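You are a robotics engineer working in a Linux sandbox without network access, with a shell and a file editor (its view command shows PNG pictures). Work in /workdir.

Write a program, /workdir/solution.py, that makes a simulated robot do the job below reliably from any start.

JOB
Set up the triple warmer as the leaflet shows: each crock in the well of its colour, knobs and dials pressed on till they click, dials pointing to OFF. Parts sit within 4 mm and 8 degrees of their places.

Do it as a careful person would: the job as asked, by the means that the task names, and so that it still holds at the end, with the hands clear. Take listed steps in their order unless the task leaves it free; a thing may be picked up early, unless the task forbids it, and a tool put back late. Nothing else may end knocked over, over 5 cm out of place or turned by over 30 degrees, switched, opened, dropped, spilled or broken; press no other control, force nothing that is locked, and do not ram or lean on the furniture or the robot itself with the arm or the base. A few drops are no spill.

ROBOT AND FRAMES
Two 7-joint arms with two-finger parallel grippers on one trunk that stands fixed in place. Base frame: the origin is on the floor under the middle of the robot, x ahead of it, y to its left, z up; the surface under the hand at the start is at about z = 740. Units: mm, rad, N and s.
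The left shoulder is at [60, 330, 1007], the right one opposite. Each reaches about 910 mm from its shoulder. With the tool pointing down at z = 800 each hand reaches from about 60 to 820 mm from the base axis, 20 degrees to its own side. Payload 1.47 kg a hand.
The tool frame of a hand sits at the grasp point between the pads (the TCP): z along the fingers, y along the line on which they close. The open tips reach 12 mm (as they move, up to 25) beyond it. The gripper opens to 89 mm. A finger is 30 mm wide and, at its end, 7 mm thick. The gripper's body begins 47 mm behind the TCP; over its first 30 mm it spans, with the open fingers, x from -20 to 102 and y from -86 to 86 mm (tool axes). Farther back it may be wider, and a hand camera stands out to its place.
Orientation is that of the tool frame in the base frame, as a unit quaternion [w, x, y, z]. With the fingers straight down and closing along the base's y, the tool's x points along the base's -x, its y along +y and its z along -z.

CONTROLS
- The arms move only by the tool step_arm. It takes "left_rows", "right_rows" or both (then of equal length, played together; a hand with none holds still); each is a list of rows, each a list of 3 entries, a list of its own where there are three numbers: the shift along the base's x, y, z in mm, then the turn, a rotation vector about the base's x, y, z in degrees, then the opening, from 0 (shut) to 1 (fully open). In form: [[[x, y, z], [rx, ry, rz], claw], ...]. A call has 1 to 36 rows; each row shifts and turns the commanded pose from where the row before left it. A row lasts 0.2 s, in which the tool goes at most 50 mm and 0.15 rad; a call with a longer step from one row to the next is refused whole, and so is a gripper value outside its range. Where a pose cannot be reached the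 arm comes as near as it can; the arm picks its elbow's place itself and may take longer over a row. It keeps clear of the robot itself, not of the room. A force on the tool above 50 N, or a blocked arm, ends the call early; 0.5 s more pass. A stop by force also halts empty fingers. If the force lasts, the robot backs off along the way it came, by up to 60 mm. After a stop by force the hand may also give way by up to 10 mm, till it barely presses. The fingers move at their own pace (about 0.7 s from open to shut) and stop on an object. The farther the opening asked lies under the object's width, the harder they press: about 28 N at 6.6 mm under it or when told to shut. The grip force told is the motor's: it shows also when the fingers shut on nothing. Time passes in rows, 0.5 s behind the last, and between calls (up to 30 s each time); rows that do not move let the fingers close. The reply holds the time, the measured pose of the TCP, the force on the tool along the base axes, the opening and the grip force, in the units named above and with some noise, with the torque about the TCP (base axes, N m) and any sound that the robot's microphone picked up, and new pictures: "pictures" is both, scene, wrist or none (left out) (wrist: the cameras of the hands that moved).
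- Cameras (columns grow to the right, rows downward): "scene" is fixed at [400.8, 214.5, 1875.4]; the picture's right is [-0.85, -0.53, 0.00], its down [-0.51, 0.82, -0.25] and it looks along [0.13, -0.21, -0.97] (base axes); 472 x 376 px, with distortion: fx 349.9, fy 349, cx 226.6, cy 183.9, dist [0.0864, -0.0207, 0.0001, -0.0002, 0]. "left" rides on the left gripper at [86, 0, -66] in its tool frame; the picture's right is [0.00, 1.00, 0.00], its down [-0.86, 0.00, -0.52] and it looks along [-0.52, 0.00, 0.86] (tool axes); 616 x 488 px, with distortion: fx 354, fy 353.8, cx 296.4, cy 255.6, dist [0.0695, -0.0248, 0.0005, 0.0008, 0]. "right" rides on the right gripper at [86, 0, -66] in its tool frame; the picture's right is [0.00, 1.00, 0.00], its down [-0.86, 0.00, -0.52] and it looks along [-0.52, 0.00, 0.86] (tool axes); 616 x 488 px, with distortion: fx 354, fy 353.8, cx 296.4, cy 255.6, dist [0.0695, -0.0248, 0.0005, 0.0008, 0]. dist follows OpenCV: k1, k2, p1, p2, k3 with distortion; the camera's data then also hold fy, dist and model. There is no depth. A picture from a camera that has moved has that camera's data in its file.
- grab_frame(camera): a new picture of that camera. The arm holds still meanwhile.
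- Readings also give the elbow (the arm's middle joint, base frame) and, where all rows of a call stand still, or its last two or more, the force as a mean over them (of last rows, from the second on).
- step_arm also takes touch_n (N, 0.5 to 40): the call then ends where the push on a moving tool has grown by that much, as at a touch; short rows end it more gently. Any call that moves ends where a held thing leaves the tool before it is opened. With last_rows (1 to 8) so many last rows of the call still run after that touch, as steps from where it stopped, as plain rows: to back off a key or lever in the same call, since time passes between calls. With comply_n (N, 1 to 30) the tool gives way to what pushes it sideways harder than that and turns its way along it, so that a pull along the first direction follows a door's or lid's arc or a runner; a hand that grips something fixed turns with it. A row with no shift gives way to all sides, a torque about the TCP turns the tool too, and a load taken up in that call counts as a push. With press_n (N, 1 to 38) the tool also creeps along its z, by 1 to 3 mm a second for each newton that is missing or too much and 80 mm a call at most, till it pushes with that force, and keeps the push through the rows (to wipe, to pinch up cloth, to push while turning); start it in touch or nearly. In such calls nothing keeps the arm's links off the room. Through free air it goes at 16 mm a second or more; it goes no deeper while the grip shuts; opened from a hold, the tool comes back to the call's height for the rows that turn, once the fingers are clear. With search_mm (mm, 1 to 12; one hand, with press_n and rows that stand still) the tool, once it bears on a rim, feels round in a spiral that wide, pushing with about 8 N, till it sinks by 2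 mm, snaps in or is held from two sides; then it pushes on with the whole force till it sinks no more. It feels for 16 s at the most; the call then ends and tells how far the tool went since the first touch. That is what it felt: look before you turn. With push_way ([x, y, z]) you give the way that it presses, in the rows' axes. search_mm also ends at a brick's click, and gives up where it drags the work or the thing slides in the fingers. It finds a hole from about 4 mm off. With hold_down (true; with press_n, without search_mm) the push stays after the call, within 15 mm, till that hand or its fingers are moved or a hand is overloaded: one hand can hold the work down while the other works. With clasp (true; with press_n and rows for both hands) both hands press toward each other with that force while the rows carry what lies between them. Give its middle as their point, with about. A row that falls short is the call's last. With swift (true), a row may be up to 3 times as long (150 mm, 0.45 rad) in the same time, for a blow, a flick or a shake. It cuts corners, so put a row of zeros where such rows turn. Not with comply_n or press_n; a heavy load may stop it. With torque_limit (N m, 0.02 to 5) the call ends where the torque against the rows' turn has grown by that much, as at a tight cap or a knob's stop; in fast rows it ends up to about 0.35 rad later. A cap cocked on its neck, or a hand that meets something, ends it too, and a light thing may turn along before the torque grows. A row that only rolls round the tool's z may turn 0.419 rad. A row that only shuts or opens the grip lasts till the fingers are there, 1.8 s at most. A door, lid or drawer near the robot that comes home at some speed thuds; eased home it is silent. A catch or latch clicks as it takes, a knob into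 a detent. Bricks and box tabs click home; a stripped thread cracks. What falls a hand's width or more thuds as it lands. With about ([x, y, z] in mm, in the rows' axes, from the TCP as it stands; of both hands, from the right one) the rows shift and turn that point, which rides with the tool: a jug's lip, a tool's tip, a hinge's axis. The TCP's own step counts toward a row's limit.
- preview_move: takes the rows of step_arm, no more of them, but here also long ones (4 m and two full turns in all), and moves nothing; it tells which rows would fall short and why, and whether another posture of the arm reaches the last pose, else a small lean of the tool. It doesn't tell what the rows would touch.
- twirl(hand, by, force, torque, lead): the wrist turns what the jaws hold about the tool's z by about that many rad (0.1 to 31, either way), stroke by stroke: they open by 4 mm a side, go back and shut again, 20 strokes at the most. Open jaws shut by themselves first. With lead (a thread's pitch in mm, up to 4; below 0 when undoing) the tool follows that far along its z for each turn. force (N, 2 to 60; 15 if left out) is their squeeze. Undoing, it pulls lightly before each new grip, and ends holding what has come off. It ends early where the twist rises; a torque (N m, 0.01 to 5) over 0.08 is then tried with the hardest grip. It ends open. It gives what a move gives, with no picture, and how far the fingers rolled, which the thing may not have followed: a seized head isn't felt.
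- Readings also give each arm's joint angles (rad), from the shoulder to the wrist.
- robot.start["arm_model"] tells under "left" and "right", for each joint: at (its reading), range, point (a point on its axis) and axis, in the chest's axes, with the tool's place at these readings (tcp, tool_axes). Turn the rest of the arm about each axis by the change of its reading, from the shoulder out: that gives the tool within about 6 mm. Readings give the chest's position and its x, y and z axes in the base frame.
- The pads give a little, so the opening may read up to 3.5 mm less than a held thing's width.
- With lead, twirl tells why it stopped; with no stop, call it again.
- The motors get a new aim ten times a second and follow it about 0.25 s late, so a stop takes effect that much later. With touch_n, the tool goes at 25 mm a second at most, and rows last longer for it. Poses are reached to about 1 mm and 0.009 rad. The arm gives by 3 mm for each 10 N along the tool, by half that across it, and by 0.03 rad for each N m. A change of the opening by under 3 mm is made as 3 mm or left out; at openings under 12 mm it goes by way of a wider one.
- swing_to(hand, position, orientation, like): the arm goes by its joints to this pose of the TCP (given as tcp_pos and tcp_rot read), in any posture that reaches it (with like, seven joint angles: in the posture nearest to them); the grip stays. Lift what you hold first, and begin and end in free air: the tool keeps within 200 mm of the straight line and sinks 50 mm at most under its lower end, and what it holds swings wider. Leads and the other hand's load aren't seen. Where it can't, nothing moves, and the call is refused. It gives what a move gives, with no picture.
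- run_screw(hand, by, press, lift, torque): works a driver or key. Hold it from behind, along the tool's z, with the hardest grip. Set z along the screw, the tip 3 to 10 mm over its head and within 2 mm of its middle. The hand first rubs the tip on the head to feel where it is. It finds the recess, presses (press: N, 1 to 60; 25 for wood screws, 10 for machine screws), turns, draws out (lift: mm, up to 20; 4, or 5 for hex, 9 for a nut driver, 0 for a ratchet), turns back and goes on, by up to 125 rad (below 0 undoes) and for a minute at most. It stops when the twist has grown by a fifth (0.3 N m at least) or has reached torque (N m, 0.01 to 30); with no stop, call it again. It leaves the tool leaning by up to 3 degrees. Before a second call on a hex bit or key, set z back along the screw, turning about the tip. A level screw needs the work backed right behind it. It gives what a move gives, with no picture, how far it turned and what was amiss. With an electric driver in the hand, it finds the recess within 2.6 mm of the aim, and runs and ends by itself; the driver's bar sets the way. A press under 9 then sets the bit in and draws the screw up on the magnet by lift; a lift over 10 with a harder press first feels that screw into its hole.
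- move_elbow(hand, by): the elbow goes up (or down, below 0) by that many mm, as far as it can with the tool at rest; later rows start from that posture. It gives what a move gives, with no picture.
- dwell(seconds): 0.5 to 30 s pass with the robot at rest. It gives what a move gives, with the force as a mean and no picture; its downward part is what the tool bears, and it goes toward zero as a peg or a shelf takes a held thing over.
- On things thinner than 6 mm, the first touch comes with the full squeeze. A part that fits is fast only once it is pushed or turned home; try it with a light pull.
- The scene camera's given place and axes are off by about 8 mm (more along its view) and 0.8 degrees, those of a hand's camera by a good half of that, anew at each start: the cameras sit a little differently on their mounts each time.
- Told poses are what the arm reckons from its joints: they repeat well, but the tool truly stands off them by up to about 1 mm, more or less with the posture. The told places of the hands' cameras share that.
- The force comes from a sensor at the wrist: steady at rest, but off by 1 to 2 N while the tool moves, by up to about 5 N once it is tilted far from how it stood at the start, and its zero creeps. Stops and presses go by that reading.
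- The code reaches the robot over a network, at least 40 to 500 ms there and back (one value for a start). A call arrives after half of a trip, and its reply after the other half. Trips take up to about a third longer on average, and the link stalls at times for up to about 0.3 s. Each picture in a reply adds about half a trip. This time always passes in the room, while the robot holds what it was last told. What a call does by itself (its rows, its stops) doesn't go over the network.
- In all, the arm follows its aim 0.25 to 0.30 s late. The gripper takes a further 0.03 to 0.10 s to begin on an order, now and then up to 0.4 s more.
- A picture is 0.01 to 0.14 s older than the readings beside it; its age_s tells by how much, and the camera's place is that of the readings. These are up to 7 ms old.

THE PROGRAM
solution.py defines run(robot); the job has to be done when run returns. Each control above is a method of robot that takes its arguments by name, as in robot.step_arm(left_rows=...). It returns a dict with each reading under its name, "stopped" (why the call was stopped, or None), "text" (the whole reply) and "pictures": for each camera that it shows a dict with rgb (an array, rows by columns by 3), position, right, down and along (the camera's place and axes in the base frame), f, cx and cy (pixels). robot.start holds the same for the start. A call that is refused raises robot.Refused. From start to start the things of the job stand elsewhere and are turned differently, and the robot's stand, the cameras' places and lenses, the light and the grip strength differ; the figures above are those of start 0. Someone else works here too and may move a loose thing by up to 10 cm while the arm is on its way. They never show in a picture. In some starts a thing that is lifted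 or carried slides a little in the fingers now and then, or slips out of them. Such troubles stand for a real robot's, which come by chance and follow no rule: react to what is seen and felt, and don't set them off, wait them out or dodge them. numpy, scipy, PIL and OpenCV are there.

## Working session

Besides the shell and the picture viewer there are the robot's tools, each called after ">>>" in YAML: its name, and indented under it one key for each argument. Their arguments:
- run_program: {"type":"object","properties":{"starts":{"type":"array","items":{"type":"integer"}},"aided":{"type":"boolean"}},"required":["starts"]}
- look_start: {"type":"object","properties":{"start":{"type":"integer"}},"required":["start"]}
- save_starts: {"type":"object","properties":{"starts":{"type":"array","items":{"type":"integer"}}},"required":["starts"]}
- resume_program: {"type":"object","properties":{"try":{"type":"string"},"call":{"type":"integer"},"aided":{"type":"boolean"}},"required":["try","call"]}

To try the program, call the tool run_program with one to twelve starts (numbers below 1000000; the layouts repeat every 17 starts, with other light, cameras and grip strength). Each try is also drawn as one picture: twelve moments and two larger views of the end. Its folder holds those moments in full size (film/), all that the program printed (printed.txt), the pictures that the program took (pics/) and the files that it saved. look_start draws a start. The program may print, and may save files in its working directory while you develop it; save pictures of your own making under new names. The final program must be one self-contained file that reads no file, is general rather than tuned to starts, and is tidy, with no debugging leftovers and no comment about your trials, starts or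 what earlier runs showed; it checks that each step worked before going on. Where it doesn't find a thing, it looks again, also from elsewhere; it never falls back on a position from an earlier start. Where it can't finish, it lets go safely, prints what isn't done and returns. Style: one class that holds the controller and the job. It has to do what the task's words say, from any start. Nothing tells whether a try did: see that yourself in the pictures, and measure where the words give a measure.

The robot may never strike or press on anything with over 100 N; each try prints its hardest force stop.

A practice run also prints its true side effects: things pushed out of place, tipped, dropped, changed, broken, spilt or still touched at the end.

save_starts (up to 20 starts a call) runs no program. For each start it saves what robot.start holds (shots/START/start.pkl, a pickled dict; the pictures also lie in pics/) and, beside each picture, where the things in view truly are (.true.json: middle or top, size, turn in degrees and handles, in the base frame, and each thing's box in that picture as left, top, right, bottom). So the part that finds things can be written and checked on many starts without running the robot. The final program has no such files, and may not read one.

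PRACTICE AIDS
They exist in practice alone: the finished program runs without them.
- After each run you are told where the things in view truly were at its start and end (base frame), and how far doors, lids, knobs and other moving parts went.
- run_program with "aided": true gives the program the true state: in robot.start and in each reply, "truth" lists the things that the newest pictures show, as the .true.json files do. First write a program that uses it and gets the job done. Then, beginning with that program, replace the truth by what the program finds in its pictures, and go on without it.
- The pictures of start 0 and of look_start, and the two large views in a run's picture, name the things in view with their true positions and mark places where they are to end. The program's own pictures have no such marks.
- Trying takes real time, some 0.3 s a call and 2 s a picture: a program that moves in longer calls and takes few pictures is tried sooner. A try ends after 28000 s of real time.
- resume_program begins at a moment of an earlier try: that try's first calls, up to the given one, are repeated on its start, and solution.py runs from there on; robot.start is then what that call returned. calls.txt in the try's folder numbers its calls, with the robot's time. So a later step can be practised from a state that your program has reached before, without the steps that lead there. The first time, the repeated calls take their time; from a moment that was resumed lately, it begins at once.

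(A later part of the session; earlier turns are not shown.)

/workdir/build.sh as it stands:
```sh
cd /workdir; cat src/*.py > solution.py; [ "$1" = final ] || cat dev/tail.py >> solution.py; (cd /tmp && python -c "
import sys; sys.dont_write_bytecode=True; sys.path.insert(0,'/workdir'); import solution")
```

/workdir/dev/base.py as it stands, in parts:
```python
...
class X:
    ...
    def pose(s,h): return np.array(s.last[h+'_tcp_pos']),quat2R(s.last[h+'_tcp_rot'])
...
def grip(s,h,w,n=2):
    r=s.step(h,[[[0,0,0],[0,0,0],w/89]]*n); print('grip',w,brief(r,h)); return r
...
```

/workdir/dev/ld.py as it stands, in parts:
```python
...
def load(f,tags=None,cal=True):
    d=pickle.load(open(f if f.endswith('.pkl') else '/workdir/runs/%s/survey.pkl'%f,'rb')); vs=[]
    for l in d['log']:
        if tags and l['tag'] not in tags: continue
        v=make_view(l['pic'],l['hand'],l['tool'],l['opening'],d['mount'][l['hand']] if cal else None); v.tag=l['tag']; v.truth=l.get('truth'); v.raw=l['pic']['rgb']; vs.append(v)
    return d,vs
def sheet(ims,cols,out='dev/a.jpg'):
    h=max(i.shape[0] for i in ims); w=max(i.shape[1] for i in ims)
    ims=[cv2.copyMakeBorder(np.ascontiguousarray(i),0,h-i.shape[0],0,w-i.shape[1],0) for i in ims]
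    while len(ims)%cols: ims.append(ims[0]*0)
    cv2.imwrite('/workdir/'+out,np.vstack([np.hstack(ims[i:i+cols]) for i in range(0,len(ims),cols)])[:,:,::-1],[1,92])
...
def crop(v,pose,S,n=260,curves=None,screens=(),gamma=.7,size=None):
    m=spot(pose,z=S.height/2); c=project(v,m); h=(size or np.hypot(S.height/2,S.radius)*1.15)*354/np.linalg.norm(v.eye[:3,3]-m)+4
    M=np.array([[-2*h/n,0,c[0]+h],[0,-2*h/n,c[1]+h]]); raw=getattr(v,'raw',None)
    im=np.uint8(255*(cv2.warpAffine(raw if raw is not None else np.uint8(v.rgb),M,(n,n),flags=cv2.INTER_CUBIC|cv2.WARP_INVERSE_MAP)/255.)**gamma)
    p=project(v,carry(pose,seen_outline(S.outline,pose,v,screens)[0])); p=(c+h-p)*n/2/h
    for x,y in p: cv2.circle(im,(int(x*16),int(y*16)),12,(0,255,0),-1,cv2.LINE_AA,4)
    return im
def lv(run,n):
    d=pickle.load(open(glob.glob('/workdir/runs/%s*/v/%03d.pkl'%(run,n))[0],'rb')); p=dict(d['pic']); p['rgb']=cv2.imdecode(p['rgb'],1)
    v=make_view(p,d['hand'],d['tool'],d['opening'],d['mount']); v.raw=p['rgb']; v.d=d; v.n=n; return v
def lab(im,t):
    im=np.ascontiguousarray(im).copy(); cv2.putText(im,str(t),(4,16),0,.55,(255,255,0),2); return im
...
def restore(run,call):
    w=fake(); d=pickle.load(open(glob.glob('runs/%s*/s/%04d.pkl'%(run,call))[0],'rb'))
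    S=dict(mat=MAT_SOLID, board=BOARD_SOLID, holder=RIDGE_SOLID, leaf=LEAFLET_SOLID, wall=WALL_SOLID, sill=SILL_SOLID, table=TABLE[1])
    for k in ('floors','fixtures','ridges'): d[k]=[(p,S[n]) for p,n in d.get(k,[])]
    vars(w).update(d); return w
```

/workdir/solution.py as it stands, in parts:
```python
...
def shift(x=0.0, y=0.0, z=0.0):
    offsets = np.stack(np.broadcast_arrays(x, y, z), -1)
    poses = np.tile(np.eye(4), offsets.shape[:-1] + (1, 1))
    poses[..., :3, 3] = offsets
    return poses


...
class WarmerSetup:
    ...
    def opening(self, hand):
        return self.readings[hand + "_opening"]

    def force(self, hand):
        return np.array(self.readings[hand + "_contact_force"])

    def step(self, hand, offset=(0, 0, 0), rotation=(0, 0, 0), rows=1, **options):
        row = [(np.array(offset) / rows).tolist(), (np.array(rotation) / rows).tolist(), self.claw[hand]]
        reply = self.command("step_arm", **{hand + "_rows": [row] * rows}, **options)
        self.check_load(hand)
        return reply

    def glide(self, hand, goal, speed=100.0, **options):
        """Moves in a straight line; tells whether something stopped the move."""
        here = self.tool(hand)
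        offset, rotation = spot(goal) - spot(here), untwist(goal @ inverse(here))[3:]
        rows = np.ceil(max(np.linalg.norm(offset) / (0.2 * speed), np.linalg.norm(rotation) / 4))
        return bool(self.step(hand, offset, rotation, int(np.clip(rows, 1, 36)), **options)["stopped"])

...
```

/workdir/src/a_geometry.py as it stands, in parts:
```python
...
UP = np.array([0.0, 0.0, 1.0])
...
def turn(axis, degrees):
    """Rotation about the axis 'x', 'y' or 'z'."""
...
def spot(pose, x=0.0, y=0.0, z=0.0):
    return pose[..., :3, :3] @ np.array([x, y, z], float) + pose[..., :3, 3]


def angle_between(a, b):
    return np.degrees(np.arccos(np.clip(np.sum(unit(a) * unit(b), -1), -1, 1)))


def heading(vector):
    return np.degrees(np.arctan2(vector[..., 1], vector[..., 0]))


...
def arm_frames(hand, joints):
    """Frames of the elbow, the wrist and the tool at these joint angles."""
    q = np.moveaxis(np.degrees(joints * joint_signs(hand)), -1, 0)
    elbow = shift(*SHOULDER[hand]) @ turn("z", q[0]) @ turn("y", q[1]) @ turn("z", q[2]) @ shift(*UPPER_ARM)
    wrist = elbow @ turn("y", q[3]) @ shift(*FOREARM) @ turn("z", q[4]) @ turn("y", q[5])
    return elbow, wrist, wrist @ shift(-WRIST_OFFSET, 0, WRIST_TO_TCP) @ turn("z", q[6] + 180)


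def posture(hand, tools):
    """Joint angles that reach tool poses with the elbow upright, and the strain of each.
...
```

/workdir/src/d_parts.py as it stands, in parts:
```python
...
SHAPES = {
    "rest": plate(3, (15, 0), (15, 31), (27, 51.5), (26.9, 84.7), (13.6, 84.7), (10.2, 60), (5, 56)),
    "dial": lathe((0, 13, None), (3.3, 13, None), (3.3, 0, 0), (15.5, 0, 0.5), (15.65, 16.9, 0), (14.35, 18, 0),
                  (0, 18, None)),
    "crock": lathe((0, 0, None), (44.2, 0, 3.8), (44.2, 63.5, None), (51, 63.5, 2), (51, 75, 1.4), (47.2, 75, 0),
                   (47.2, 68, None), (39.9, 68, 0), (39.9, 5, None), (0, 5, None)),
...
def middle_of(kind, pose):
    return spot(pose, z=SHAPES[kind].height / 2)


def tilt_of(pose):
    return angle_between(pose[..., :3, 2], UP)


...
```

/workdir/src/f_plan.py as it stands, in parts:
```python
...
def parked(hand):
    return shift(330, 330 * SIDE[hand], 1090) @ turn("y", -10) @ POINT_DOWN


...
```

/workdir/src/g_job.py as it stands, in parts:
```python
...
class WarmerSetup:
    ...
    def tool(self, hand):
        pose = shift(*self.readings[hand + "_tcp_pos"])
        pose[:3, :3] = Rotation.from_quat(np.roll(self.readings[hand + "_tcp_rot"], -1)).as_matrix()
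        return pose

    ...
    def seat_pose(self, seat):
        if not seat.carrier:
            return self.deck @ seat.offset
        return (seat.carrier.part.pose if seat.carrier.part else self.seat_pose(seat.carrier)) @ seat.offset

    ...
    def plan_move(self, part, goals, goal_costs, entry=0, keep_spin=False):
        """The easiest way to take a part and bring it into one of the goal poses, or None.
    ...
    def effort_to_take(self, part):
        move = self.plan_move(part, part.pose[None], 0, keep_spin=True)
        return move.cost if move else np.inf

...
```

>>> resume_program:
  try: "023_start59"
  call: 171

```text
start 59: the program ran to its end; ended at 330 s after 27 calls; force stops 0; side effects: tw dial is still touched; picture: runs/024_start59/film.png
truly, at the start (base frame, mm): triple warmer middle [625.0, 96.0, 780.0], turned -84.0 degrees; small red crock middle [565.0, 380.0, 787.0], turned -91.0 degrees; small lid middle [526.0, -362.0, 763.0], turned -60.0 degrees; lid rest middle [438.0, 208.0, 792.0], turned -90.0 degrees; small cream crock middle [696.0, 498.0, 787.0], turned -100.0 degrees; small lid middle [470.0, -186.0, 764.0], turned -142.0 degrees; lid rest middle [438.0, 123.0, 792.0], turned -90.0 degrees; small green crock middle [412.0, 477.0, 787.0], turned -125.0 degrees; small lid middle [726.0, -332.0, 762.0], turned -145.0 degrees; lid rest middle [438.0, 38.0, 792.0], turned -90.0 degrees; spoon cup middle [376.0, 110.0, 771.0], turned 124.0 degrees; lid knob middle [734.0, -191.0, 753.0], turned 29.0 degrees; grey dial middle [574.0, 476.0, 759.0], turned 96.0 degrees; lid knob middle [367.0, -129.0, 753.0], turned 165.0 degrees; grey dial middle [386.0, 307.0, 749.0], turned -138.0 degrees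; lid knob middle [621.0, -389.0, 753.0], turned 105.0 degrees
truly, at the end (base frame, mm): triple warmer middle [625.0, 96.0, 780.0], turned -84.0 degrees; small red crock middle [565.0, 380.0, 787.0], turned -91.0 degrees; small lid middle [526.0, -362.0, 763.0], turned -60.0 degrees; lid rest middle [693.0, 225.0, 830.0], turned -83.0 degrees; small cream crock middle [696.0, 498.0, 787.0], turned -100.0 degrees; small lid middle [470.0, -186.0, 764.0], turned -142.0 degrees; lid rest middle [706.0, 105.0, 830.0], turned -84.0 degrees; small green crock middle [412.0, 477.0, 787.0], turned -125.0 degrees; small lid middle [726.0, -332.0, 762.0], turned -145.0 degrees; lid rest middle [720.0, -14.0, 830.0], turned -83.0 degrees; spoon cup middle [376.0, 110.0, 771.0], turned 124.0 degrees; lid knob middle [734.0, -191.0, 753.0], turned 29.0 degrees; grey dial middle [574.0, 476.0, 759.0], turned 96.0 degrees; lid knob middle [367.0, -129.0, 753.0], turned 165.0 degrees; grey dial middle [326.0, 330.0, 1066.0], turned -81.0 degrees; lid knob middle [621.0, -389.0, 753.0], turned 105.0 degrees
.00 REFUSED [-0.   -0.86  0.    2.42  0.    1.41 -0.  ] [ 330.  330. 1090.] [ 0.17 -0.   -0.98] it found no way there; nothing moved
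part 0.75 ok [ 0.19 -0.66 -0.    2.49  0.22  0.86 -0.02] -> [ 0.18 -0.67 -0.    2.5   0.23  0.85 -0.03] [ 437.51  228.69 1073.17] 30.7
back ok [ 0.75 -0.06 -0.02  2.7   0.9  -0.8  -0.1 ] -> [ 0.68 -0.06  0.05  2.7   0.9  -0.79 -0.1 ] [ 514.16  163.34 1002.32] 30.7
part 0.50 ok [ 0.37 -0.46 -0.01  2.56  0.45  0.31 -0.05] -> [ 0.36 -0.46  0.01  2.56  0.48  0.31 -0.07] [ 501.76  159.19 1054.51] 30.7
back ok [ 0.75 -0.06 -0.02  2.7   0.9  -0.8  -0.1 ] -> [ 0.68 -0.06  0.05  2.7   0.89 -0.79 -0.09] [ 514.16  163.34 1002.32] 30.7
part 0.35 ok [ 0.49 -0.34 -0.01  2.6   0.58 -0.02 -0.06] -> [ 0.49 -0.34 -0.01  2.6   0.59 -0.02 -0.07] [ 522.6   142.02 1037.48] 30.4
back ok [ 0.75 -0.06 -0.02  2.7   0.9  -0.8  -0.1 ] -> [ 0.67 -0.06  0.07  2.7   0.91 -0.79 -0.1 ] [ 514.16  163.34 1002.32] 30.4
part 0.20 ok [ 0.6  -0.22 -0.01  2.65  0.72 -0.36 -0.08] -> [ 0.62 -0.22 -0.04  2.64  0.73 -0.35 -0.09] [ 529.25  142.65 1018.67] 30.4
back ok [ 0.75 -0.06 -0.02  2.7   0.9  -0.8  -0.1 ] -> [ 0.65 -0.06  0.08  2.71  0.89 -0.8  -0.09] [ 514.16  163.34 1002.32] 30.4
part 0.10 ok [ 0.67 -0.14 -0.02  2.67  0.81 -0.58 -0.09] -> [ 0.62 -0.13  0.03  2.68  0.8  -0.58 -0.07] [ 525.18  150.98 1008.28] 30.4
back ok [ 0.75 -0.06 -0.02  2.7   0.9  -0.8  -0.1 ] -> [ 0.64 -0.06  0.09  2.7   0.9  -0.79 -0.09] [ 514.16  163.34 1002.32] 30.4
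piece ok [ 0.66 -0.16 -0.01  2.67  0.79 -0.52 -0.08] -> [ 0.61 -0.16  0.02  2.67  0.76 -0.52 -0.06] [ 526.85  148.42 1010.55] 30.4
piece ok [ 0.56 -0.26 -0.01  2.63  0.67 -0.25 -0.07] -> [ 0.56 -0.26 -0.01  2.62  0.71 -0.25 -0.1 ] [ 528.69  140.66 1024.79] 30.4
piece ok [ 0.47 -0.36 -0.01  2.6   0.56  0.03 -0.06] -> [ 0.47 -0.36 -0.01  2.6   0.56  0.03 -0.06] [ 520.08  143.58 1040.57] 30.4
piece ok [ 0.37 -0.46 -0.01  2.56  0.45  0.31 -0.05] -> [ 0.37 -0.46  0.    2.56  0.46  0.31 -0.05] [ 501.76  159.19 1054.51] 30.4
piece ok [ 0.28 -0.56 -0.01  2.53  0.34  0.58 -0.04] -> [ 0.28 -0.56 -0.01  2.52  0.34  0.59 -0.04] [ 474.32  187.97 1065.16] 30.4
piece ok [ 0.19 -0.66 -0.    2.49  0.22  0.86 -0.02] -> [ 0.2  -0.66 -0.01  2.49  0.21  0.86 -0.02] [ 437.51  228.69 1073.17] 30.4
piece ok [ 0.09 -0.76 -0.    2.45  0.11  1.14 -0.01] -> [ 0.1  -0.77 -0.01  2.46  0.11  1.13 -0.01] [ 390.01  277.97 1080.64] 30.4
piece ok [-0.   -0.86 -0.    2.42  0.    1.41 -0.  ] -> [ 0.02 -0.86 -0.01  2.42 -0.01  1.41  0.01] [ 330.  330. 1090.] 30.4
```

```bash
cd /workdir && head -14 runs/024_start59/printed.txt | cut -c1-200; cat > dev/q37.py <<'EOF'
exec(open('dev/ld.py').read())
from scipy.spatial.transform import Slerp
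h='left'
def show(a,b,name):
    T=arm_frames(h,np.linspace(a,b,11))[2]; R=Rotation.from_matrix(T[:,:3,:3]); S=Slerp([0,1],R[[0,-1]])(np.linspace(0,1,60))
    dev=[np.degrees((S*r.inv()).magnitude().min()) for r in R]
    g=T[:,2,:3] # up in tool frame
    print(name,'\n  dev',np.round(dev),'\n  tilt of load from start',angle_between(g,g[0]).round(),'\n  tool tilt',angle_between(T[:,:3,2],-UP).round(),'\n  z',T[:,2,3].round())
up=np.array([0.75,-0.06,-0.02,2.7,0.9,-0.8,-0.1]); p=posture(h,parked(h))[0]; j0=up+[0,.4,0,0,0,0,0]
show(up,p,'refused'); show(up,up+.75*(p-up),'ok'); show(j0,np.array([0.76,0.35,0,2,-1.39,0.63,1.99]),'direct'); show(j0,p,'park')
EOF
python dev/q37.py
```

```text
start [ 0.75  0.34 -0.02  2.7   0.9  -0.8  -0.1 ] [ 0.73  0.34  0.    2.7   0.9  -0.81 -0.1 ] 30.7
raised [ 0.8  -0.03  0.    2.53  1.59 -0.64 -0.91] [487.07 188.57 950.  ]
raised [ 0.37 -0.48  0.    2.63 -1.1   0.4   1.39] [ 487.13  188.6  1020.07]
raised [ 0.75 -0.06 -0.02  2.7   0.9  -0.8  -0.1 ] [ 514.16  163.34 1002.32]
direct REFUSED [ 0.76  0.35  0.    2.   -1.38  0.63  1.98] [559.3 -31.3 897. ] [ 0.76  0.08 -0.65] it found no way there; nothing moved
park REFUSED [-0.   -0.86 -0.    2.42  0.    1.41 -0.  ] [ 330.  330. 1090.] [ 0.17 -0.   -0.98] it found no way there; nothing moved
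raised0 ok [ 0.8  -0.03  0.    2.53  1.59 -0.64 -0.91] -> [ 0.83 -0.03 -0.03  2.52  1.6  -0.64 -0.92] [487.07 188.57 950.  ] 30.7
back ok [ 0.75  0.34 -0.02  2.7   0.9  -0.8  -0.1 ] -> [ 0.75  0.35 -0.02  2.7   0.9  -0.8  -0.1 ] [487.07 188.57 829.05] 30.7
raised1 REFUSED [ 0.37 -0.48  0.    2.63 -1.1   0.4   1.39] [ 487.13  188.6  1020.07] [ 0.76  0.08 -0.65] it found no way there; nothing moved
raised2 ok [ 0.75 -0.06 -0.02  2.7   0.9  -0.8  -0.1 ] -> [ 0.73 -0.05  0.    2.7   0.9  -0.8  -0.09] [ 514.16  163.34 1002.32] 30.7
back ok [ 0.75  0.34 -0.02  2.7   0.9  -0.8  -0.1 ] -> [ 0.72  0.35  0.01  2.7   0.91 -0.8  -0.11] [487.07 188.57 829.05] 30.7
up ok [ 0.75 -0.06 -0.02  2.7   0.9  -0.8  -0.1 ] -> [ 0.7  -0.06  0.02  2.7   0.89 -0.8  -0.09] [ 514.16  163.34 1002.32] 30.7
part 1.00 REFUSED [-0.   -0.86  0.    2.42  0.    1.41 -0.  ] [ 330.  330. 1090.] [ 0.17 -0.   -0.98] it found no way there; nothing moved
part 0.75 ok [ 0.19 -0.66 -0.    2.49  0.22  0.86 -0.02] -> [ 0.18 -0.67 -0.    2.5   0.23  0.85 -0.03] [ 437.51  228.69 1073.17] 30.7
refused 
  dev [ 0.  6. 11. 15. 17. 18. 17. 15. 12.  6.  0.] 
  tilt of load from start [ 0.  6. 11. 16. 20. 24. 29. 35. 42. 49. 57.] 
  tool tilt [67. 62. 58. 54. 49. 45. 39. 32. 25. 17. 10.] 
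  z [1005. 1011. 1021. 1033. 1046. 1056. 1065. 1071. 1077. 1083. 1090.]
ok 
  dev [ 0.  4.  7.  9. 10. 10. 10.  9.  7.  4.  0.] 
  tilt of load from start [ 0.  5.  9. 12. 16. 19. 22. 25. 29. 34. 38.] 
  tool tilt [67. 63. 60. 57. 54. 51. 47. 43. 39. 34. 29.] 
  z [1005. 1009. 1016. 1024. 1033. 1043. 1051. 1058. 1065. 1070. 1074.]
direct 
  dev [ 0. 13. 23. 31. 35. 37. 35. 30. 23. 13.  0.] 
  tilt of load from start [ 0. 11. 20. 27. 31. 32. 31. 28. 21. 12.  0.] 
  tool tilt [50. 46. 42. 39. 35. 30. 27. 26. 30. 38. 50.] 
  z [832. 823. 819. 817. 816. 814. 814. 818. 831. 856. 896.]
park 
  dev [ 0.  7. 13. 17. 19. 20. 19. 17. 13.  7.  0.] 
  tilt of load from start [ 0.  9. 16. 21. 25. 27. 29. 31. 33. 36. 40.] 
  tool tilt [50. 44. 40. 38. 36. 33. 30. 26. 21. 15. 10.] 
  z [ 832.  843.  865.  894.  927.  961.  993. 1021. 1047. 1070. 1090.]
```

```bash
cd /workdir && for s in 023_start62 022_start45; do grep -E "gets_shut_in dial|calibrate" runs/$s/log.txt | cut -c1-200; done; cat > dev/q37.py <<'EOF'
exec(open('dev/ld.py').read())
for run in ('023_start62','022_start45'):
    c=sorted(int(f[-8:-4]) for f in glob.glob('runs/%s/s/*.pkl'%run))[1]
    w=restore(run,c); print(run,c,[spot(p).round() for p,s in w.fixtures],heading(w.fixtures[-1][0][:3,0]))
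    for p in w.parts:
        if p.kind=='dial' and p.pose[0,3]>700:
            earlier = itertools.takewhile(lambda seat: seat.kind != p.kind, w.seats)
            w.reserved = [(w.seat_pose(seat), SHAPES[seat.kind].solid) for seat in earlier if not seat.carrier]
            later, w.reserved = w.effort_to_take(p), []
            print(spot(p.pose),tilt_of(p.pose),later,w.effort_to_take(p))
EOF
OMP_NUM_THREADS=1 timeout 300 python dev/q37.py; grep -E "locate dial|relay dial" runs/023_start62/log.txt | head -4 | cut -c1-200
```

```text
43 #20 calibrate_camera left ->  <606.8 43.4 808.6 t0.0 h0>{'left': array([-0.6, -0.1,  1. ,  0.2,  0.1, -0. ])} cpu2.2
102 #49 calibrate_camera right ->  <606.0 41.5 807.5 t0.0 h0>{'left': array([-0.6, -0.1,  1. ,  0.2,  0.1, -0. ]), 'right': array([-0.2,  2.2, -2.9,  0.2,  0. , -0.1])} cpu2.8
122 #61 gets_shut_in dial<541.6 532.0 740.8 t6.7 h-134> -> False  cpu0.7
122 #61 gets_shut_in dial<642.6 343.8 751.1 t3.4 h-0> -> False  cpu0.6
122 #61 gets_shut_in dial<738.9 200.8 740.9 t2.6 h88> -> False  cpu0.7
38 #21 calibrate_camera left ->  <605.4 40.9 807.7 t0.0 h-0>{'left': array([-2.6, -5.7, -6.1,  0.4, -0.3, -0.2])} cpu2.2
83 #49 calibrate_camera right ->  <604.8 41.6 806.7 t0.0 h-0>{'left': array([-2.6, -5.7, -6.1,  0.4, -0.3, -0.2]), 'right': array([-0.3, -6.1, 11.7,  0.1,  0.1, -0.2])} cpu2.3
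97 #61 gets_shut_in dial<541.3 530.0 739.7 t7.3 h-89> -> False  cpu0.7
97 #61 gets_shut_in dial<738.5 196.7 738.5 t3.0 h133> -> True  cpu1.2
148 #76 gets_shut_in dial<738.1 198.0 740.8 t0.2 h155> -> True  cpu1.8
191 #99 gets_shut_in dial<746.0 250.3 741.4 t0.3 h155> -> False  cpu0.5
191 #99 gets_shut_in dial<640.3 340.5 749.9 t3.0 h0> -> False  cpu0.4
023_start62 61 [array([  0., 650.,   0.]), array([  0., 650.,   0.]), array([818.,  82., 740.])] 0.0
[738.91 200.79 740.93] 2.6153166224556057 2.6006548364592 0.9202890339192744
022_start45 61 [array([  0., 646.,   0.]), array([  0., 646.,   0.]), array([817.,  82., 740.])] 0.0
[738.53 196.69 738.52] 2.9747285083416037 4.1965240363919865 1.586826954118622
293 #144 locate dial<739.0 200.8 740.6 t0.2 h155> -> True  cpu0.9
293 #144 plan_relay dial<739.0 200.8 740.6 t0.2 h155> ->   cpu10.1
314 #149 locate dial<739.1 200.4 740.5 t0.0 h155> -> True  cpu0.6
314 #149 plan_relay dial<739.1 200.4 740.5 t0.0 h155> ->   cpu10.4
```

```bash
cd /workdir && awk '/#86 plan_seating/{f=1} f' runs/023_start63/log.txt | cut -c1-200 | head -16; echo; awk '/#208 plan_seating/{f=1} f' runs/023_start66/log.txt | cut -c1-200 | head -22
```

```text
189 #86 plan_seating rest<521.9 59.9 748.4 t1.5 h-4> cream rest -> move(left c1.9 lean-30 w54 sp14 pick<525.0 57.9 828.0 t150.8 h-3> put<781.7 40.5 867.3 t150.0 h-180>)  cpu0.7
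194 #89 confirm rest<521.4 59.9 748.4 t1.4 h-4> view32 ->   cpu0.0
203 #93 pick_up rest<521.4 59.9 748.4 t1.4 h-4> move(left c1.9 lean-30 w54 sp14 pick<525.0 57.9 828.0 t150.8 h-3> put<781.7 40.5 867.3 t150.0 h-180>) ->   cpu0.1
   REFUSED swing_to it found no way there; nothing moved
216 #98 see_load view33 ->  held [ 36.7   0.9 -67.5] lean -33.3 roll -0.5 spin 0.2 cpu0.0
216 #98 track_deck view33 ->  <705.4 41.4 807.5 t0.0 h0> 0.14 cpu0.0
219 #100 see_load view34 ->  held [ 39.1   0.9 -65.4] lean -36.1 roll -0.7 spin 0.3 cpu0.0
219 #100 track_deck view34 ->  <705.2 41.6 808.1 t0.0 h0> 0.16 cpu0.0
   #103 step_arm {'touch_n': 4} <779.8 41.3 884.2 t144.2 h180> F [0.1 0.5 1.4] op 54.1 stopped in row 5 (left hand): the force on the tool changed  
226 #106 see_load view35 ->  held [ 36.9   1.1 -67.7] lean -34.6 roll -0.7 spin 0.3 cpu0.0
226 #106 track_deck view35 ->  <705.2 41.5 807.6 t0.0 h0> 0.14 cpu0.0
228 #108 see_load view36 ->  held [ 36.8   0.7 -68.3] lean -33.8 roll -0.6 spin 0.4 cpu0.0
228 #108 track_deck view36 ->  <705.1 41.6 807.7 t0.0 h0> 0.15 cpu0.0
   #111 step_arm {'touch_n': 4} <778.6 41.7 884.2 t145.9 h180> F [0.6 0.6 0.9] op 54.1 stopped in row 5 (left hand): the force on the tool changed  
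   #114 step_arm {'touch_n': 4} <778.0 41.2 884.4 t145.9 h180> F [0.4 0.7 1.1] op 54.1 stopped in row 5 (left hand): the force on the tool changed  
   #117 step_arm {'touch_n': 4} <778.4 42.9 884.2 t146.2 h180> F [0.6 0.8 1. ] op 54.1 stopped in row 6 (left hand): the force on the tool changed  

372 #208 plan_seating dial<480.3 353.5 750.7 t0.1 h179> cream dial -> move(left c1.1 lean0 w31 sp14 pick<480.3 353.5 780.2 t179.9 h14> put<500.8 -53.6 838.2 t180.0 h-76>)  cpu0.6
375 #211 confirm dial<480.3 353.6 750.7 t0.1 h179> view70 ->   cpu0.0
382 #215 pick_up dial<480.3 353.6 750.7 t0.1 h179> move(left c1.1 lean0 w31 sp14 pick<480.3 353.5 780.2 t179.9 h14> put<500.8 -53.6 838.2 t180.0 h-76>) ->   cpu0.1
385 #218 see_load view71 ->  held [  0.5  -0.9 -31. ] lean -0.1 roll -0.4 spin 165.0 cpu0.0
385 #218 track_deck view71 ->  <569.4 -54.5 808.9 t0.0 h-0> -0.32 cpu0.0
388 #220 see_load view72 ->  held [  0.3  -1.4 -30.8] lean -0.1 roll -0.3 spin 165.0 cpu0.0
388 #220 track_deck view72 ->  <569.2 -54.6 808.9 t0.0 h-0> -0.29 cpu0.0
   #223 step_arm {'touch_n': 4} <501.9 -54.4 849.7 t179.5 h-76> F [-0.5  0.5  0. ] op 30.4 stopped in row 5 (left hand): the force on the tool changed  
394 #226 see_load view73 ->  held [  0.4  -1.3 -30.9] lean -0.1 roll -0.2 spin 165.0 cpu0.0
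394 #226 track_deck view73 ->  <569.1 -54.6 808.9 t0.0 h-0> -0.32 cpu0.0
396 #228 see_load view74 ->  held [  0.4  -1.1 -30.7] lean -0.1 roll -0.2 spin 165.0 cpu0.0
396 #228 track_deck view74 ->  <569.3 -54.5 809.2 t0.0 h-0> -0.27 cpu0.0
   #231 step_arm {'touch_n': 4} <501.2 -53.6 848.7 t180.0 h-76> F [-0.4 -0.1  0.1] op 30.4 stopped in row 5 (left hand): the force on the tool changed  
   #234 step_arm {'touch_n': 4} <500.3 -53.7 849.2 t180.0 h-76> F [0.  0.3 0. ] op 30.4 stopped in row 4 (left hand): the force on the tool changed  
   #237 step_arm {'touch_n': 4} <500.6 -52.4 848.8 t179.9 h-75> F [-0.1 -1.6 -0.6] op 30.4 stopped in row 4 (left hand): the force on the tool changed  
   #240 step_arm {'touch_n': 4} <501.0 -54.1 849.4 t180.0 h-75> F [-0.3  0.1 -0.1] op 30.4 stopped in row 5 (left hand): the force on the tool changed  
   #243 step_arm {'touch_n': 4} <501.8 -52.5 849.4 t180.0 h-76> F [-0.4 -0.1  0.3] op 30.4 stopped in row 5 (left hand): the force on the tool changed  
   #246 step_arm {'touch_n': 4} <502.0 -54.3 849.9 t179.9 h-76> F [-0.4  0.3  0.2] op 30.4 stopped in row 5 (left hand): the force on the tool changed  
   #249 step_arm {'touch_n': 4} <502.7 -53.6 850.2 t179.9 h-75> F [-0.6  0.4 -0.1] op 30.4 stopped in row 4 (left hand): the force on the tool changed  
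422 #252 see_load view75 ->  held [ -0.1  -0.9 -31. ] lean 0.2 roll -0.1 spin 165.0 cpu0.0
422 #252 track_deck view75 ->  <569.3 -54.4 809.0 t0.0 h-0> -0.28 cpu0.0
424 #254 see_load view76 ->  held [  0.3  -1.1 -31. ] lean 0.1 roll -0.1 spin 165.0 cpu0.0
```

```bash
cd /workdir && cat > dev/q38.py <<'EOF'
# held part vs truth: run, first view, last view
exec(open('dev/ld.py').read())
run=sys.argv[1]
for n in range(int(sys.argv[2]),int(sys.argv[3])+1):
    d=pickle.load(open(glob.glob('runs/%s*/v/%03d.pkl'%(run,n))[0],'rb'))
    if not d['load']: continue
    k,p,s=d['load']; pose=d['tool']@p; m=middle_of(k,pose)
    t=min([t for t in d['truth'] if t['name'].split()[-1]==k],key=lambda t:np.linalg.norm(m-t['centre'])); w=[t for t in d['truth'] if 'warmer' in t['name']][0]
    print(n,'est',m,'t%.1f h%.0f'%(tilt_of(pose),heading(pose[:3,0])),'true',t['centre'],t['tilt'],t['yaw'],'deck',spot(d['deck']),w['centre'],w['yaw'])
EOF
python dev/q38.py 023_start66 71 90; python dev/q38.py 023_start63 33 39; cat > dev/q37.py <<'EOF'
exec(open('dev/ld.py').read())
run='023_start62'; cs=sorted(int(f[-8:-4]) for f in glob.glob('runs/%s/s/*.pkl'%run)); w=restore(run,[c for c in cs if c>=144][0])
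p=[p for p in w.parts if p.kind=='dial' and p.pose[0,3]>700][0]
print([spot(q.pose) for q in w.parts if q.kind=='rest'],spot(w.deck))
m=w.plan_move(p,p.pose[None],0,keep_spin=True); print(m and (m.cost,m.grip.lean,m.grip.width,m.pick,m.spare))
p.pose=p.pose@turn('z',7.5); m=w.plan_move(p,p.pose[None],0,keep_spin=True); print(m and (m.cost,m.grip.lean,m.grip.width,m.pick,m.spare))
EOF
OMP_NUM_THREADS=1 timeout 300 python dev/q37.py
```

```text
71 est [500.51 -54.35 876.5 ] t0.2 h89 true [500.0, -173.0, 817.0] 0 -89.0 deck [569.79 -54.4  808.79] [570.0, -54.0, 780.0] -90.0
72 est [500.87 -53.64 838.69] t0.5 h89 true [500.0, -173.0, 817.0] 0 -89.0 deck [569.37 -54.51 808.86] [570.0, -54.0, 780.0] -90.0
73 est [500.24 -54.82 854.8 ] t0.4 h89 true [500.0, -173.0, 817.0] 0 -89.0 deck [569.15 -54.57 808.91] [570.0, -54.0, 780.0] -90.0
74 est [500.58 -53.61 838.44] t0.2 h90 true [500.0, -173.0, 817.0] 0 -89.0 deck [569.13 -54.58 808.91] [570.0, -54.0, 780.0] -90.0
75 est [501.78 -54.43 855.52] t0.1 h90 true [500.0, -173.0, 817.0] 0 -89.0 deck [569.32 -54.53 809.17] [570.0, -54.0, 780.0] -90.0
76 est [500.26 -53.78 838.1 ] t0.2 h90 true [500.0, -173.0, 817.0] 0 -89.0 deck [569.31 -54.39 808.98] [570.0, -54.0, 780.0] -90.0
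77 est [481.4  352.79 818.67] t0.1 h179 true [455.0, 408.0, 749.0] 0 55.0 deck [569.63 -54.74 808.95] [570.0, -54.0, 780.0] -90.0
81 est [500.14 -54.76 877.88] t0.1 h89 true [500.0, -173.0, 817.0] 0 -89.0 deck [569.63 -54.74 808.95] [570.0, -54.0, 780.0] -90.0
82 est [501.33 -53.31 840.13] t0.1 h90 true [500.0, -173.0, 817.0] 0 -89.0 deck [569.35 -54.74 809.24] [570.0, -54.0, 780.0] -90.0
83 est [500.01 -54.61 855.35] t0.4 h90 true [500.0, -173.0, 817.0] 0 -89.0 deck [569.13 -54.7  809.16] [570.0, -54.0, 780.0] -90.0
84 est [500.25 -53.49 837.88] t0.1 h90 true [500.0, -173.0, 817.0] 0 -89.0 deck [569.32 -54.41 809.06] [570.0, -54.0, 780.0] -90.0
85 est [501.53 -54.61 854.8 ] t0.3 h90 true [500.0, -173.0, 817.0] 0 -89.0 deck [569.23 -54.6  809.03] [570.0, -54.0, 780.0] -90.0
86 est [499.96 -53.73 839.11] t0.2 h89 true [500.0, -173.0, 817.0] 0 -89.0 deck [569.13 -54.63 809.17] [570.0, -54.0, 780.0] -90.0
87 est [479.87 353.   820.42] t0.8 h177 true [455.0, 408.0, 749.0] 0 55.0 deck [569.07 -54.4  808.95] [570.0, -54.0, 780.0] -90.0
33 est [786.12  40.34 897.33] t0.3 h-180 true [787.0, 40.0, 900.0] 1 92.0 deck [705.13  40.04 807.69] [705.0, 42.0, 780.0] -90.0
34 est [785.76  41.86 860.21] t0.5 h-180 true [787.0, 43.0, 861.0] 4 91.0 deck [705.37  41.44 807.54] [705.0, 42.0, 780.0] -90.0
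35 est [785.75  42.06 876.71] t0.2 h-180 true [788.0, 42.0, 877.0] 7 91.0 deck [705.19  41.64 808.07] [705.0, 42.0, 780.0] -90.0
36 est [786.45  41.93 861.33] t0.1 h180 true [787.0, 43.0, 862.0] 6 91.0 deck [705.18  41.54 807.64] [705.0, 42.0, 780.0] -90.0
37 est [787.11  42.52 877.81] t0.3 h-180 true [788.0, 43.0, 879.0] 5 91.0 deck [705.15  41.56 807.67] [705.0, 42.0, 780.0] -90.0
38 est [786.49  41.72 860.47] t0.2 h180 true [788.0, 42.0, 861.0] 6 91.0 deck [705.15  41.41 807.67] [705.0, 42.0, 780.0] -90.0
39 est [520.99  58.76 859.99] t6.0 h-4 true [522.0, 59.0, 860.0] 1 -93.0 deck [705.05  41.71 807.69] [705.0, 42.0, 780.0] -90.0
[array([687.6 , 163.85, 788.78]), array([687.45,  43.77, 788.83]), array([688.19, -76.73, 788.65])] [606.66  43.22 808.87]
None
(np.float64(4.313218226479428), 0, 31, array([[  0.85,  -0.53,  -0.  , 745.02],
       [ -0.53,  -0.85,   0.  , 196.98],
       [ -0.  ,  -0.  ,  -1.  , 772.01],
       [  0.  ,   0.  ,   0.  ,   1.  ]]), 14)
```

```bash
cd /workdir && grep -E "plan_seating dial|locate dial" runs/023_start66/log.txt | cut -c1-200 | head -12; cat > dev/q39.py <<'EOF'
# crops of a part: run, kind, x, y, views...
exec(open('dev/ld.py').read())
run,k=sys.argv[1:3]; xy=np.array(sys.argv[3:5],float); ims=[]
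for n in map(int,sys.argv[5:]):
    v=lv(run,n); d=v.d
    pose=v.tool@d['load'][1] if d['load'] else min([p for kk,p,l in d['parts'] if kk==k],key=lambda p:np.linalg.norm(p[:2,3]-xy))
    ims.append(lab(crop(v,pose,SHAPES[k],240,size=SHAPES[k].radius*1.8),n))
sheet(ims,4)
EOF
python dev/q39.py 023_start66 dial 480 353 68 69 70 72 78 79 80 82 88 89 90 92
```

```text
311 #170 locate dial<384.7 231.5 750.4 t0.1 h-144> -> True  cpu0.8
311 #170 plan_seating dial<384.7 231.5 750.4 t0.1 h-144> green dial -> move(left c1.6 lean-10 w31 sp14 pick<382.5 234.5 780.7 t170.1 h-54> put<503.5 -174.6 839.7 t170.0 h180>)  cpu0.8
372 #208 locate dial<480.3 353.5 750.7 t0.1 h179> -> True  cpu0.4
372 #208 plan_seating dial<480.3 353.5 750.7 t0.1 h179> cream dial -> move(left c1.1 lean0 w31 sp14 pick<480.3 353.5 780.2 t179.9 h14> put<500.8 -53.6 838.2 t180.0 h-76>)  cpu0.6
468 #289 locate dial<480.3 353.7 750.6 t0.1 h178> -> True  cpu0.5
468 #289 plan_seating dial<480.3 353.7 750.6 t0.1 h178> cream dial -> move(left c1.1 lean0 w31 sp14 pick<480.3 353.8 780.0 t179.9 h-32> put<500.6 -54.4 838.3 t180.0 h-120>)  cpu0.6
568 #370 locate dial<481.1 353.4 750.4 t0.1 h179> -> True  cpu0.5
568 #370 plan_seating dial<481.1 353.4 750.4 t0.1 h179> cream dial -> move(left c1.1 lean0 w31 sp14 pick<481.0 353.4 779.8 t179.9 h-1> put<500.1 -54.0 838.3 t180.0 h-90>)  cpu0.7
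627 #411 locate dial<454.5 407.0 740.6 t0.2 h-125> -> True  cpu0.8
627 #411 plan_seating dial<454.5 407.0 740.6 t0.2 h-125> red dial -> move(left c3.1 lean10 w31 sp14 pick<454.8 410.8 770.9 t170.2 h85> put<502.2 63.2 837.8 t170.0 h-60>)  cpu0.7
```

View /workdir/dev/a.jpg

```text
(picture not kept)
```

```bash
cd /workdir && sh build.sh final && cat >> solution.py <<'EOF'

def run(robot):
    np.set_printoptions(suppress=True, precision=1, linewidth=200)
    w = WarmerSetup(robot); h = "left"; w.claw[h] = 0.0
    home = w.tool(h); print(spot(home))
    for dx, dy in ((0, 0), (1.5, 1.5), (-2, 1), (0, -2.5), (-1, -1)):
        w.glide(h, shift(z=4) @ home, 30); w.glide(h, shift(dx, dy, 4) @ home, 30)
        w.glide(h, shift(dx, dy, -15) @ home, 12, touch_n=4); t0 = w.readings["time_s"]; p0 = spot(w.tool(h))
        if p0[2] < home[2, 3] - 4: print('in at once', dx, dy, p0)
        else:
            r = w.step(h, rows=3, press_n=6, search_mm=4, push_way=[0, 0, -1])
            print(dx, dy, p0, '->', spot(w.tool(h)), 'dt %.1f' % (r["time_s"] - t0), w.force(h), w.opening(h), r["stopped"], [l for l in r["text"].split("\n") if not l.startswith(("left", "right", "chest", "time"))])
        if w.snapped: print('snapped'); break
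        t = w.tool(h).copy(); t[2, 3] = home[2, 3] + 4; w.glide(h, t, 20); print('   up', w.force(h))
EOF
```

```text
(no output)
```

>>> resume_program:
  try: "023_start66"
  call: 223

```text
start 66: the program ran to its end; ended at 446 s after 25 calls; force stops 0; side effects: tw dial is still touched; picture: runs/025_start66/film.png
truly, at the start (base frame, mm): triple warmer middle [570.0, -54.0, 780.0], turned -90.0 degrees; small red crock middle [501.0, 215.0, 787.0], turned 160.0 degrees; small lid middle [337.0, -460.0, 764.0], turned 19.0 degrees; lid rest middle [405.0, 63.0, 792.0], turned -96.0 degrees; small cream crock middle [665.0, 353.0, 787.0], turned -108.0 degrees; small lid middle [451.0, -320.0, 764.0], turned 89.0 degrees; lid rest middle [396.0, -21.0, 792.0], turned -96.0 degrees; small green crock middle [358.0, 352.0, 787.0], turned -170.0 degrees; small lid middle [660.0, -325.0, 761.0], turned 85.0 degrees; lid rest middle [387.0, -106.0, 792.0], turned -96.0 degrees; spoon cup middle [332.0, -262.0, 763.0], turned 169.0 degrees; lid knob middle [373.0, -365.0, 763.0], turned -100.0 degrees; grey dial middle [385.0, 232.0, 759.0], turned 36.0 degrees; lid knob middle [298.0, -289.0, 754.0], turned -120.0 degrees; grey dial middle [455.0, 408.0, 749.0], turned 55.0 degrees; lid knob middle [568.0, -546.0, 753.0], turned -69.0 degrees
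truly, at the end (base frame, mm): triple warmer middle [570.0, -54.0, 780.0], turned -90.0 degrees; small red crock middle [501.0, 215.0, 787.0], turned 160.0 degrees; small lid middle [337.0, -460.0, 764.0], turned 19.0 degrees; lid rest middle [652.0, 66.0, 830.0], turned -90.0 degrees; small cream crock middle [665.0, 353.0, 787.0], turned -108.0 degrees; small lid middle [451.0, -320.0, 764.0], turned 89.0 degrees; lid rest middle [651.0, -55.0, 830.0], turned -90.0 degrees; small green crock middle [358.0, 352.0, 787.0], turned -170.0 degrees; small lid middle [660.0, -325.0, 761.0], turned 85.0 degrees; lid rest middle [651.0, -175.0, 830.0], turned -90.0 degrees; spoon cup middle [332.0, -262.0, 763.0], turned 169.0 degrees; lid knob middle [373.0, -365.0, 763.0], turned -100.0 degrees; grey dial middle [500.0, -173.0, 817.0], turned -89.0 degrees; lid knob middle [298.0, -289.0, 754.0], turned -120.0 degrees; grey dial middle [455.0, 408.0, 749.0], turned 55.0 degrees; lid knob middle [568.0, -546.0, 753.0], turned -69.0 degrees
[501.8 -54.4 849.5]
0 0 [501.6 -54.4 849.8] -> [501.4 -52.9 840.8] dt 3.3 [-0.6  0.3  0.9] 30.4 stopped in row 3 (left hand): it sank and bears again, or is held from two sides; the commanded pose is now the measured one ['the left tool went since the first touch: [-0.5, 1.5, -9.3]', 'stopped in row 3 (left hand): it sank and bears again, or is held from two sides; the commanded pose is now the measured one']
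   up [-0.4  0.1 -0.3]
1.5 1.5 [503.  -52.6 850.2] -> [501.6 -53.  840.7] dt 4.8 [-1.2 -0.3  1.2] 30.4 stopped in row 3 (left hand): it sank and bears again, or is held from two sides; the commanded pose is now the measured one ['the left tool went since the first touch: [-1.6, 0.1, -9.6]', 'stopped in row 3 (left hand): it sank and bears again, or is held from two sides; the commanded pose is now the measured one']
   up [-0.3  0.1 -0.2]
-2 1 [500.5 -53.3 848. ] -> [500.3 -53.1 840.7] dt 7.3 [1.5 0.7 1.1] 30.4 stopped in row 3 (left hand): it sank and bears again, or is held from two sides; the commanded pose is now the measured one ['the left tool went since the first touch: [-0.3, 0.4, 0.0]', 'stopped in row 3 (left hand): it sank and bears again, or is held from two sides; the commanded pose is now the measured one']
   up [-0.2  0.1  0. ]
0 -2.5 [501.9 -58.  851.1] -> [501.6 -53.  840.4] dt 6.2 [-0.8 -0.2  1.1] 30.4 stopped in row 3 (left hand): it sank and bears again, or is held from two sides; the commanded pose is now the measured one ['the left tool went since the first touch: [0.0, 4.7, -10.8]', 'stopped in row 3 (left hand): it sank and bears again, or is held from two sides; the commanded pose is now the measured one']
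   up [-0.5  0.2  0. ]
-1 -1 [501.1 -55.1 849.8] -> [500.1 -52.4 840.6] dt 7.5 [-0.4  0.3  1.3] 30.4 stopped in row 3 (left hand): it sank and bears again, or is held from two sides; the commanded pose is now the measured one ['the left tool went since the first touch: [-0.9, 2.9, -9.5]', 'stopped in row 3 (left hand): it sank and bears again, or is held from two sides; the commanded pose is now the measured one']
   up [-0.2  0.3 -0.2]
```

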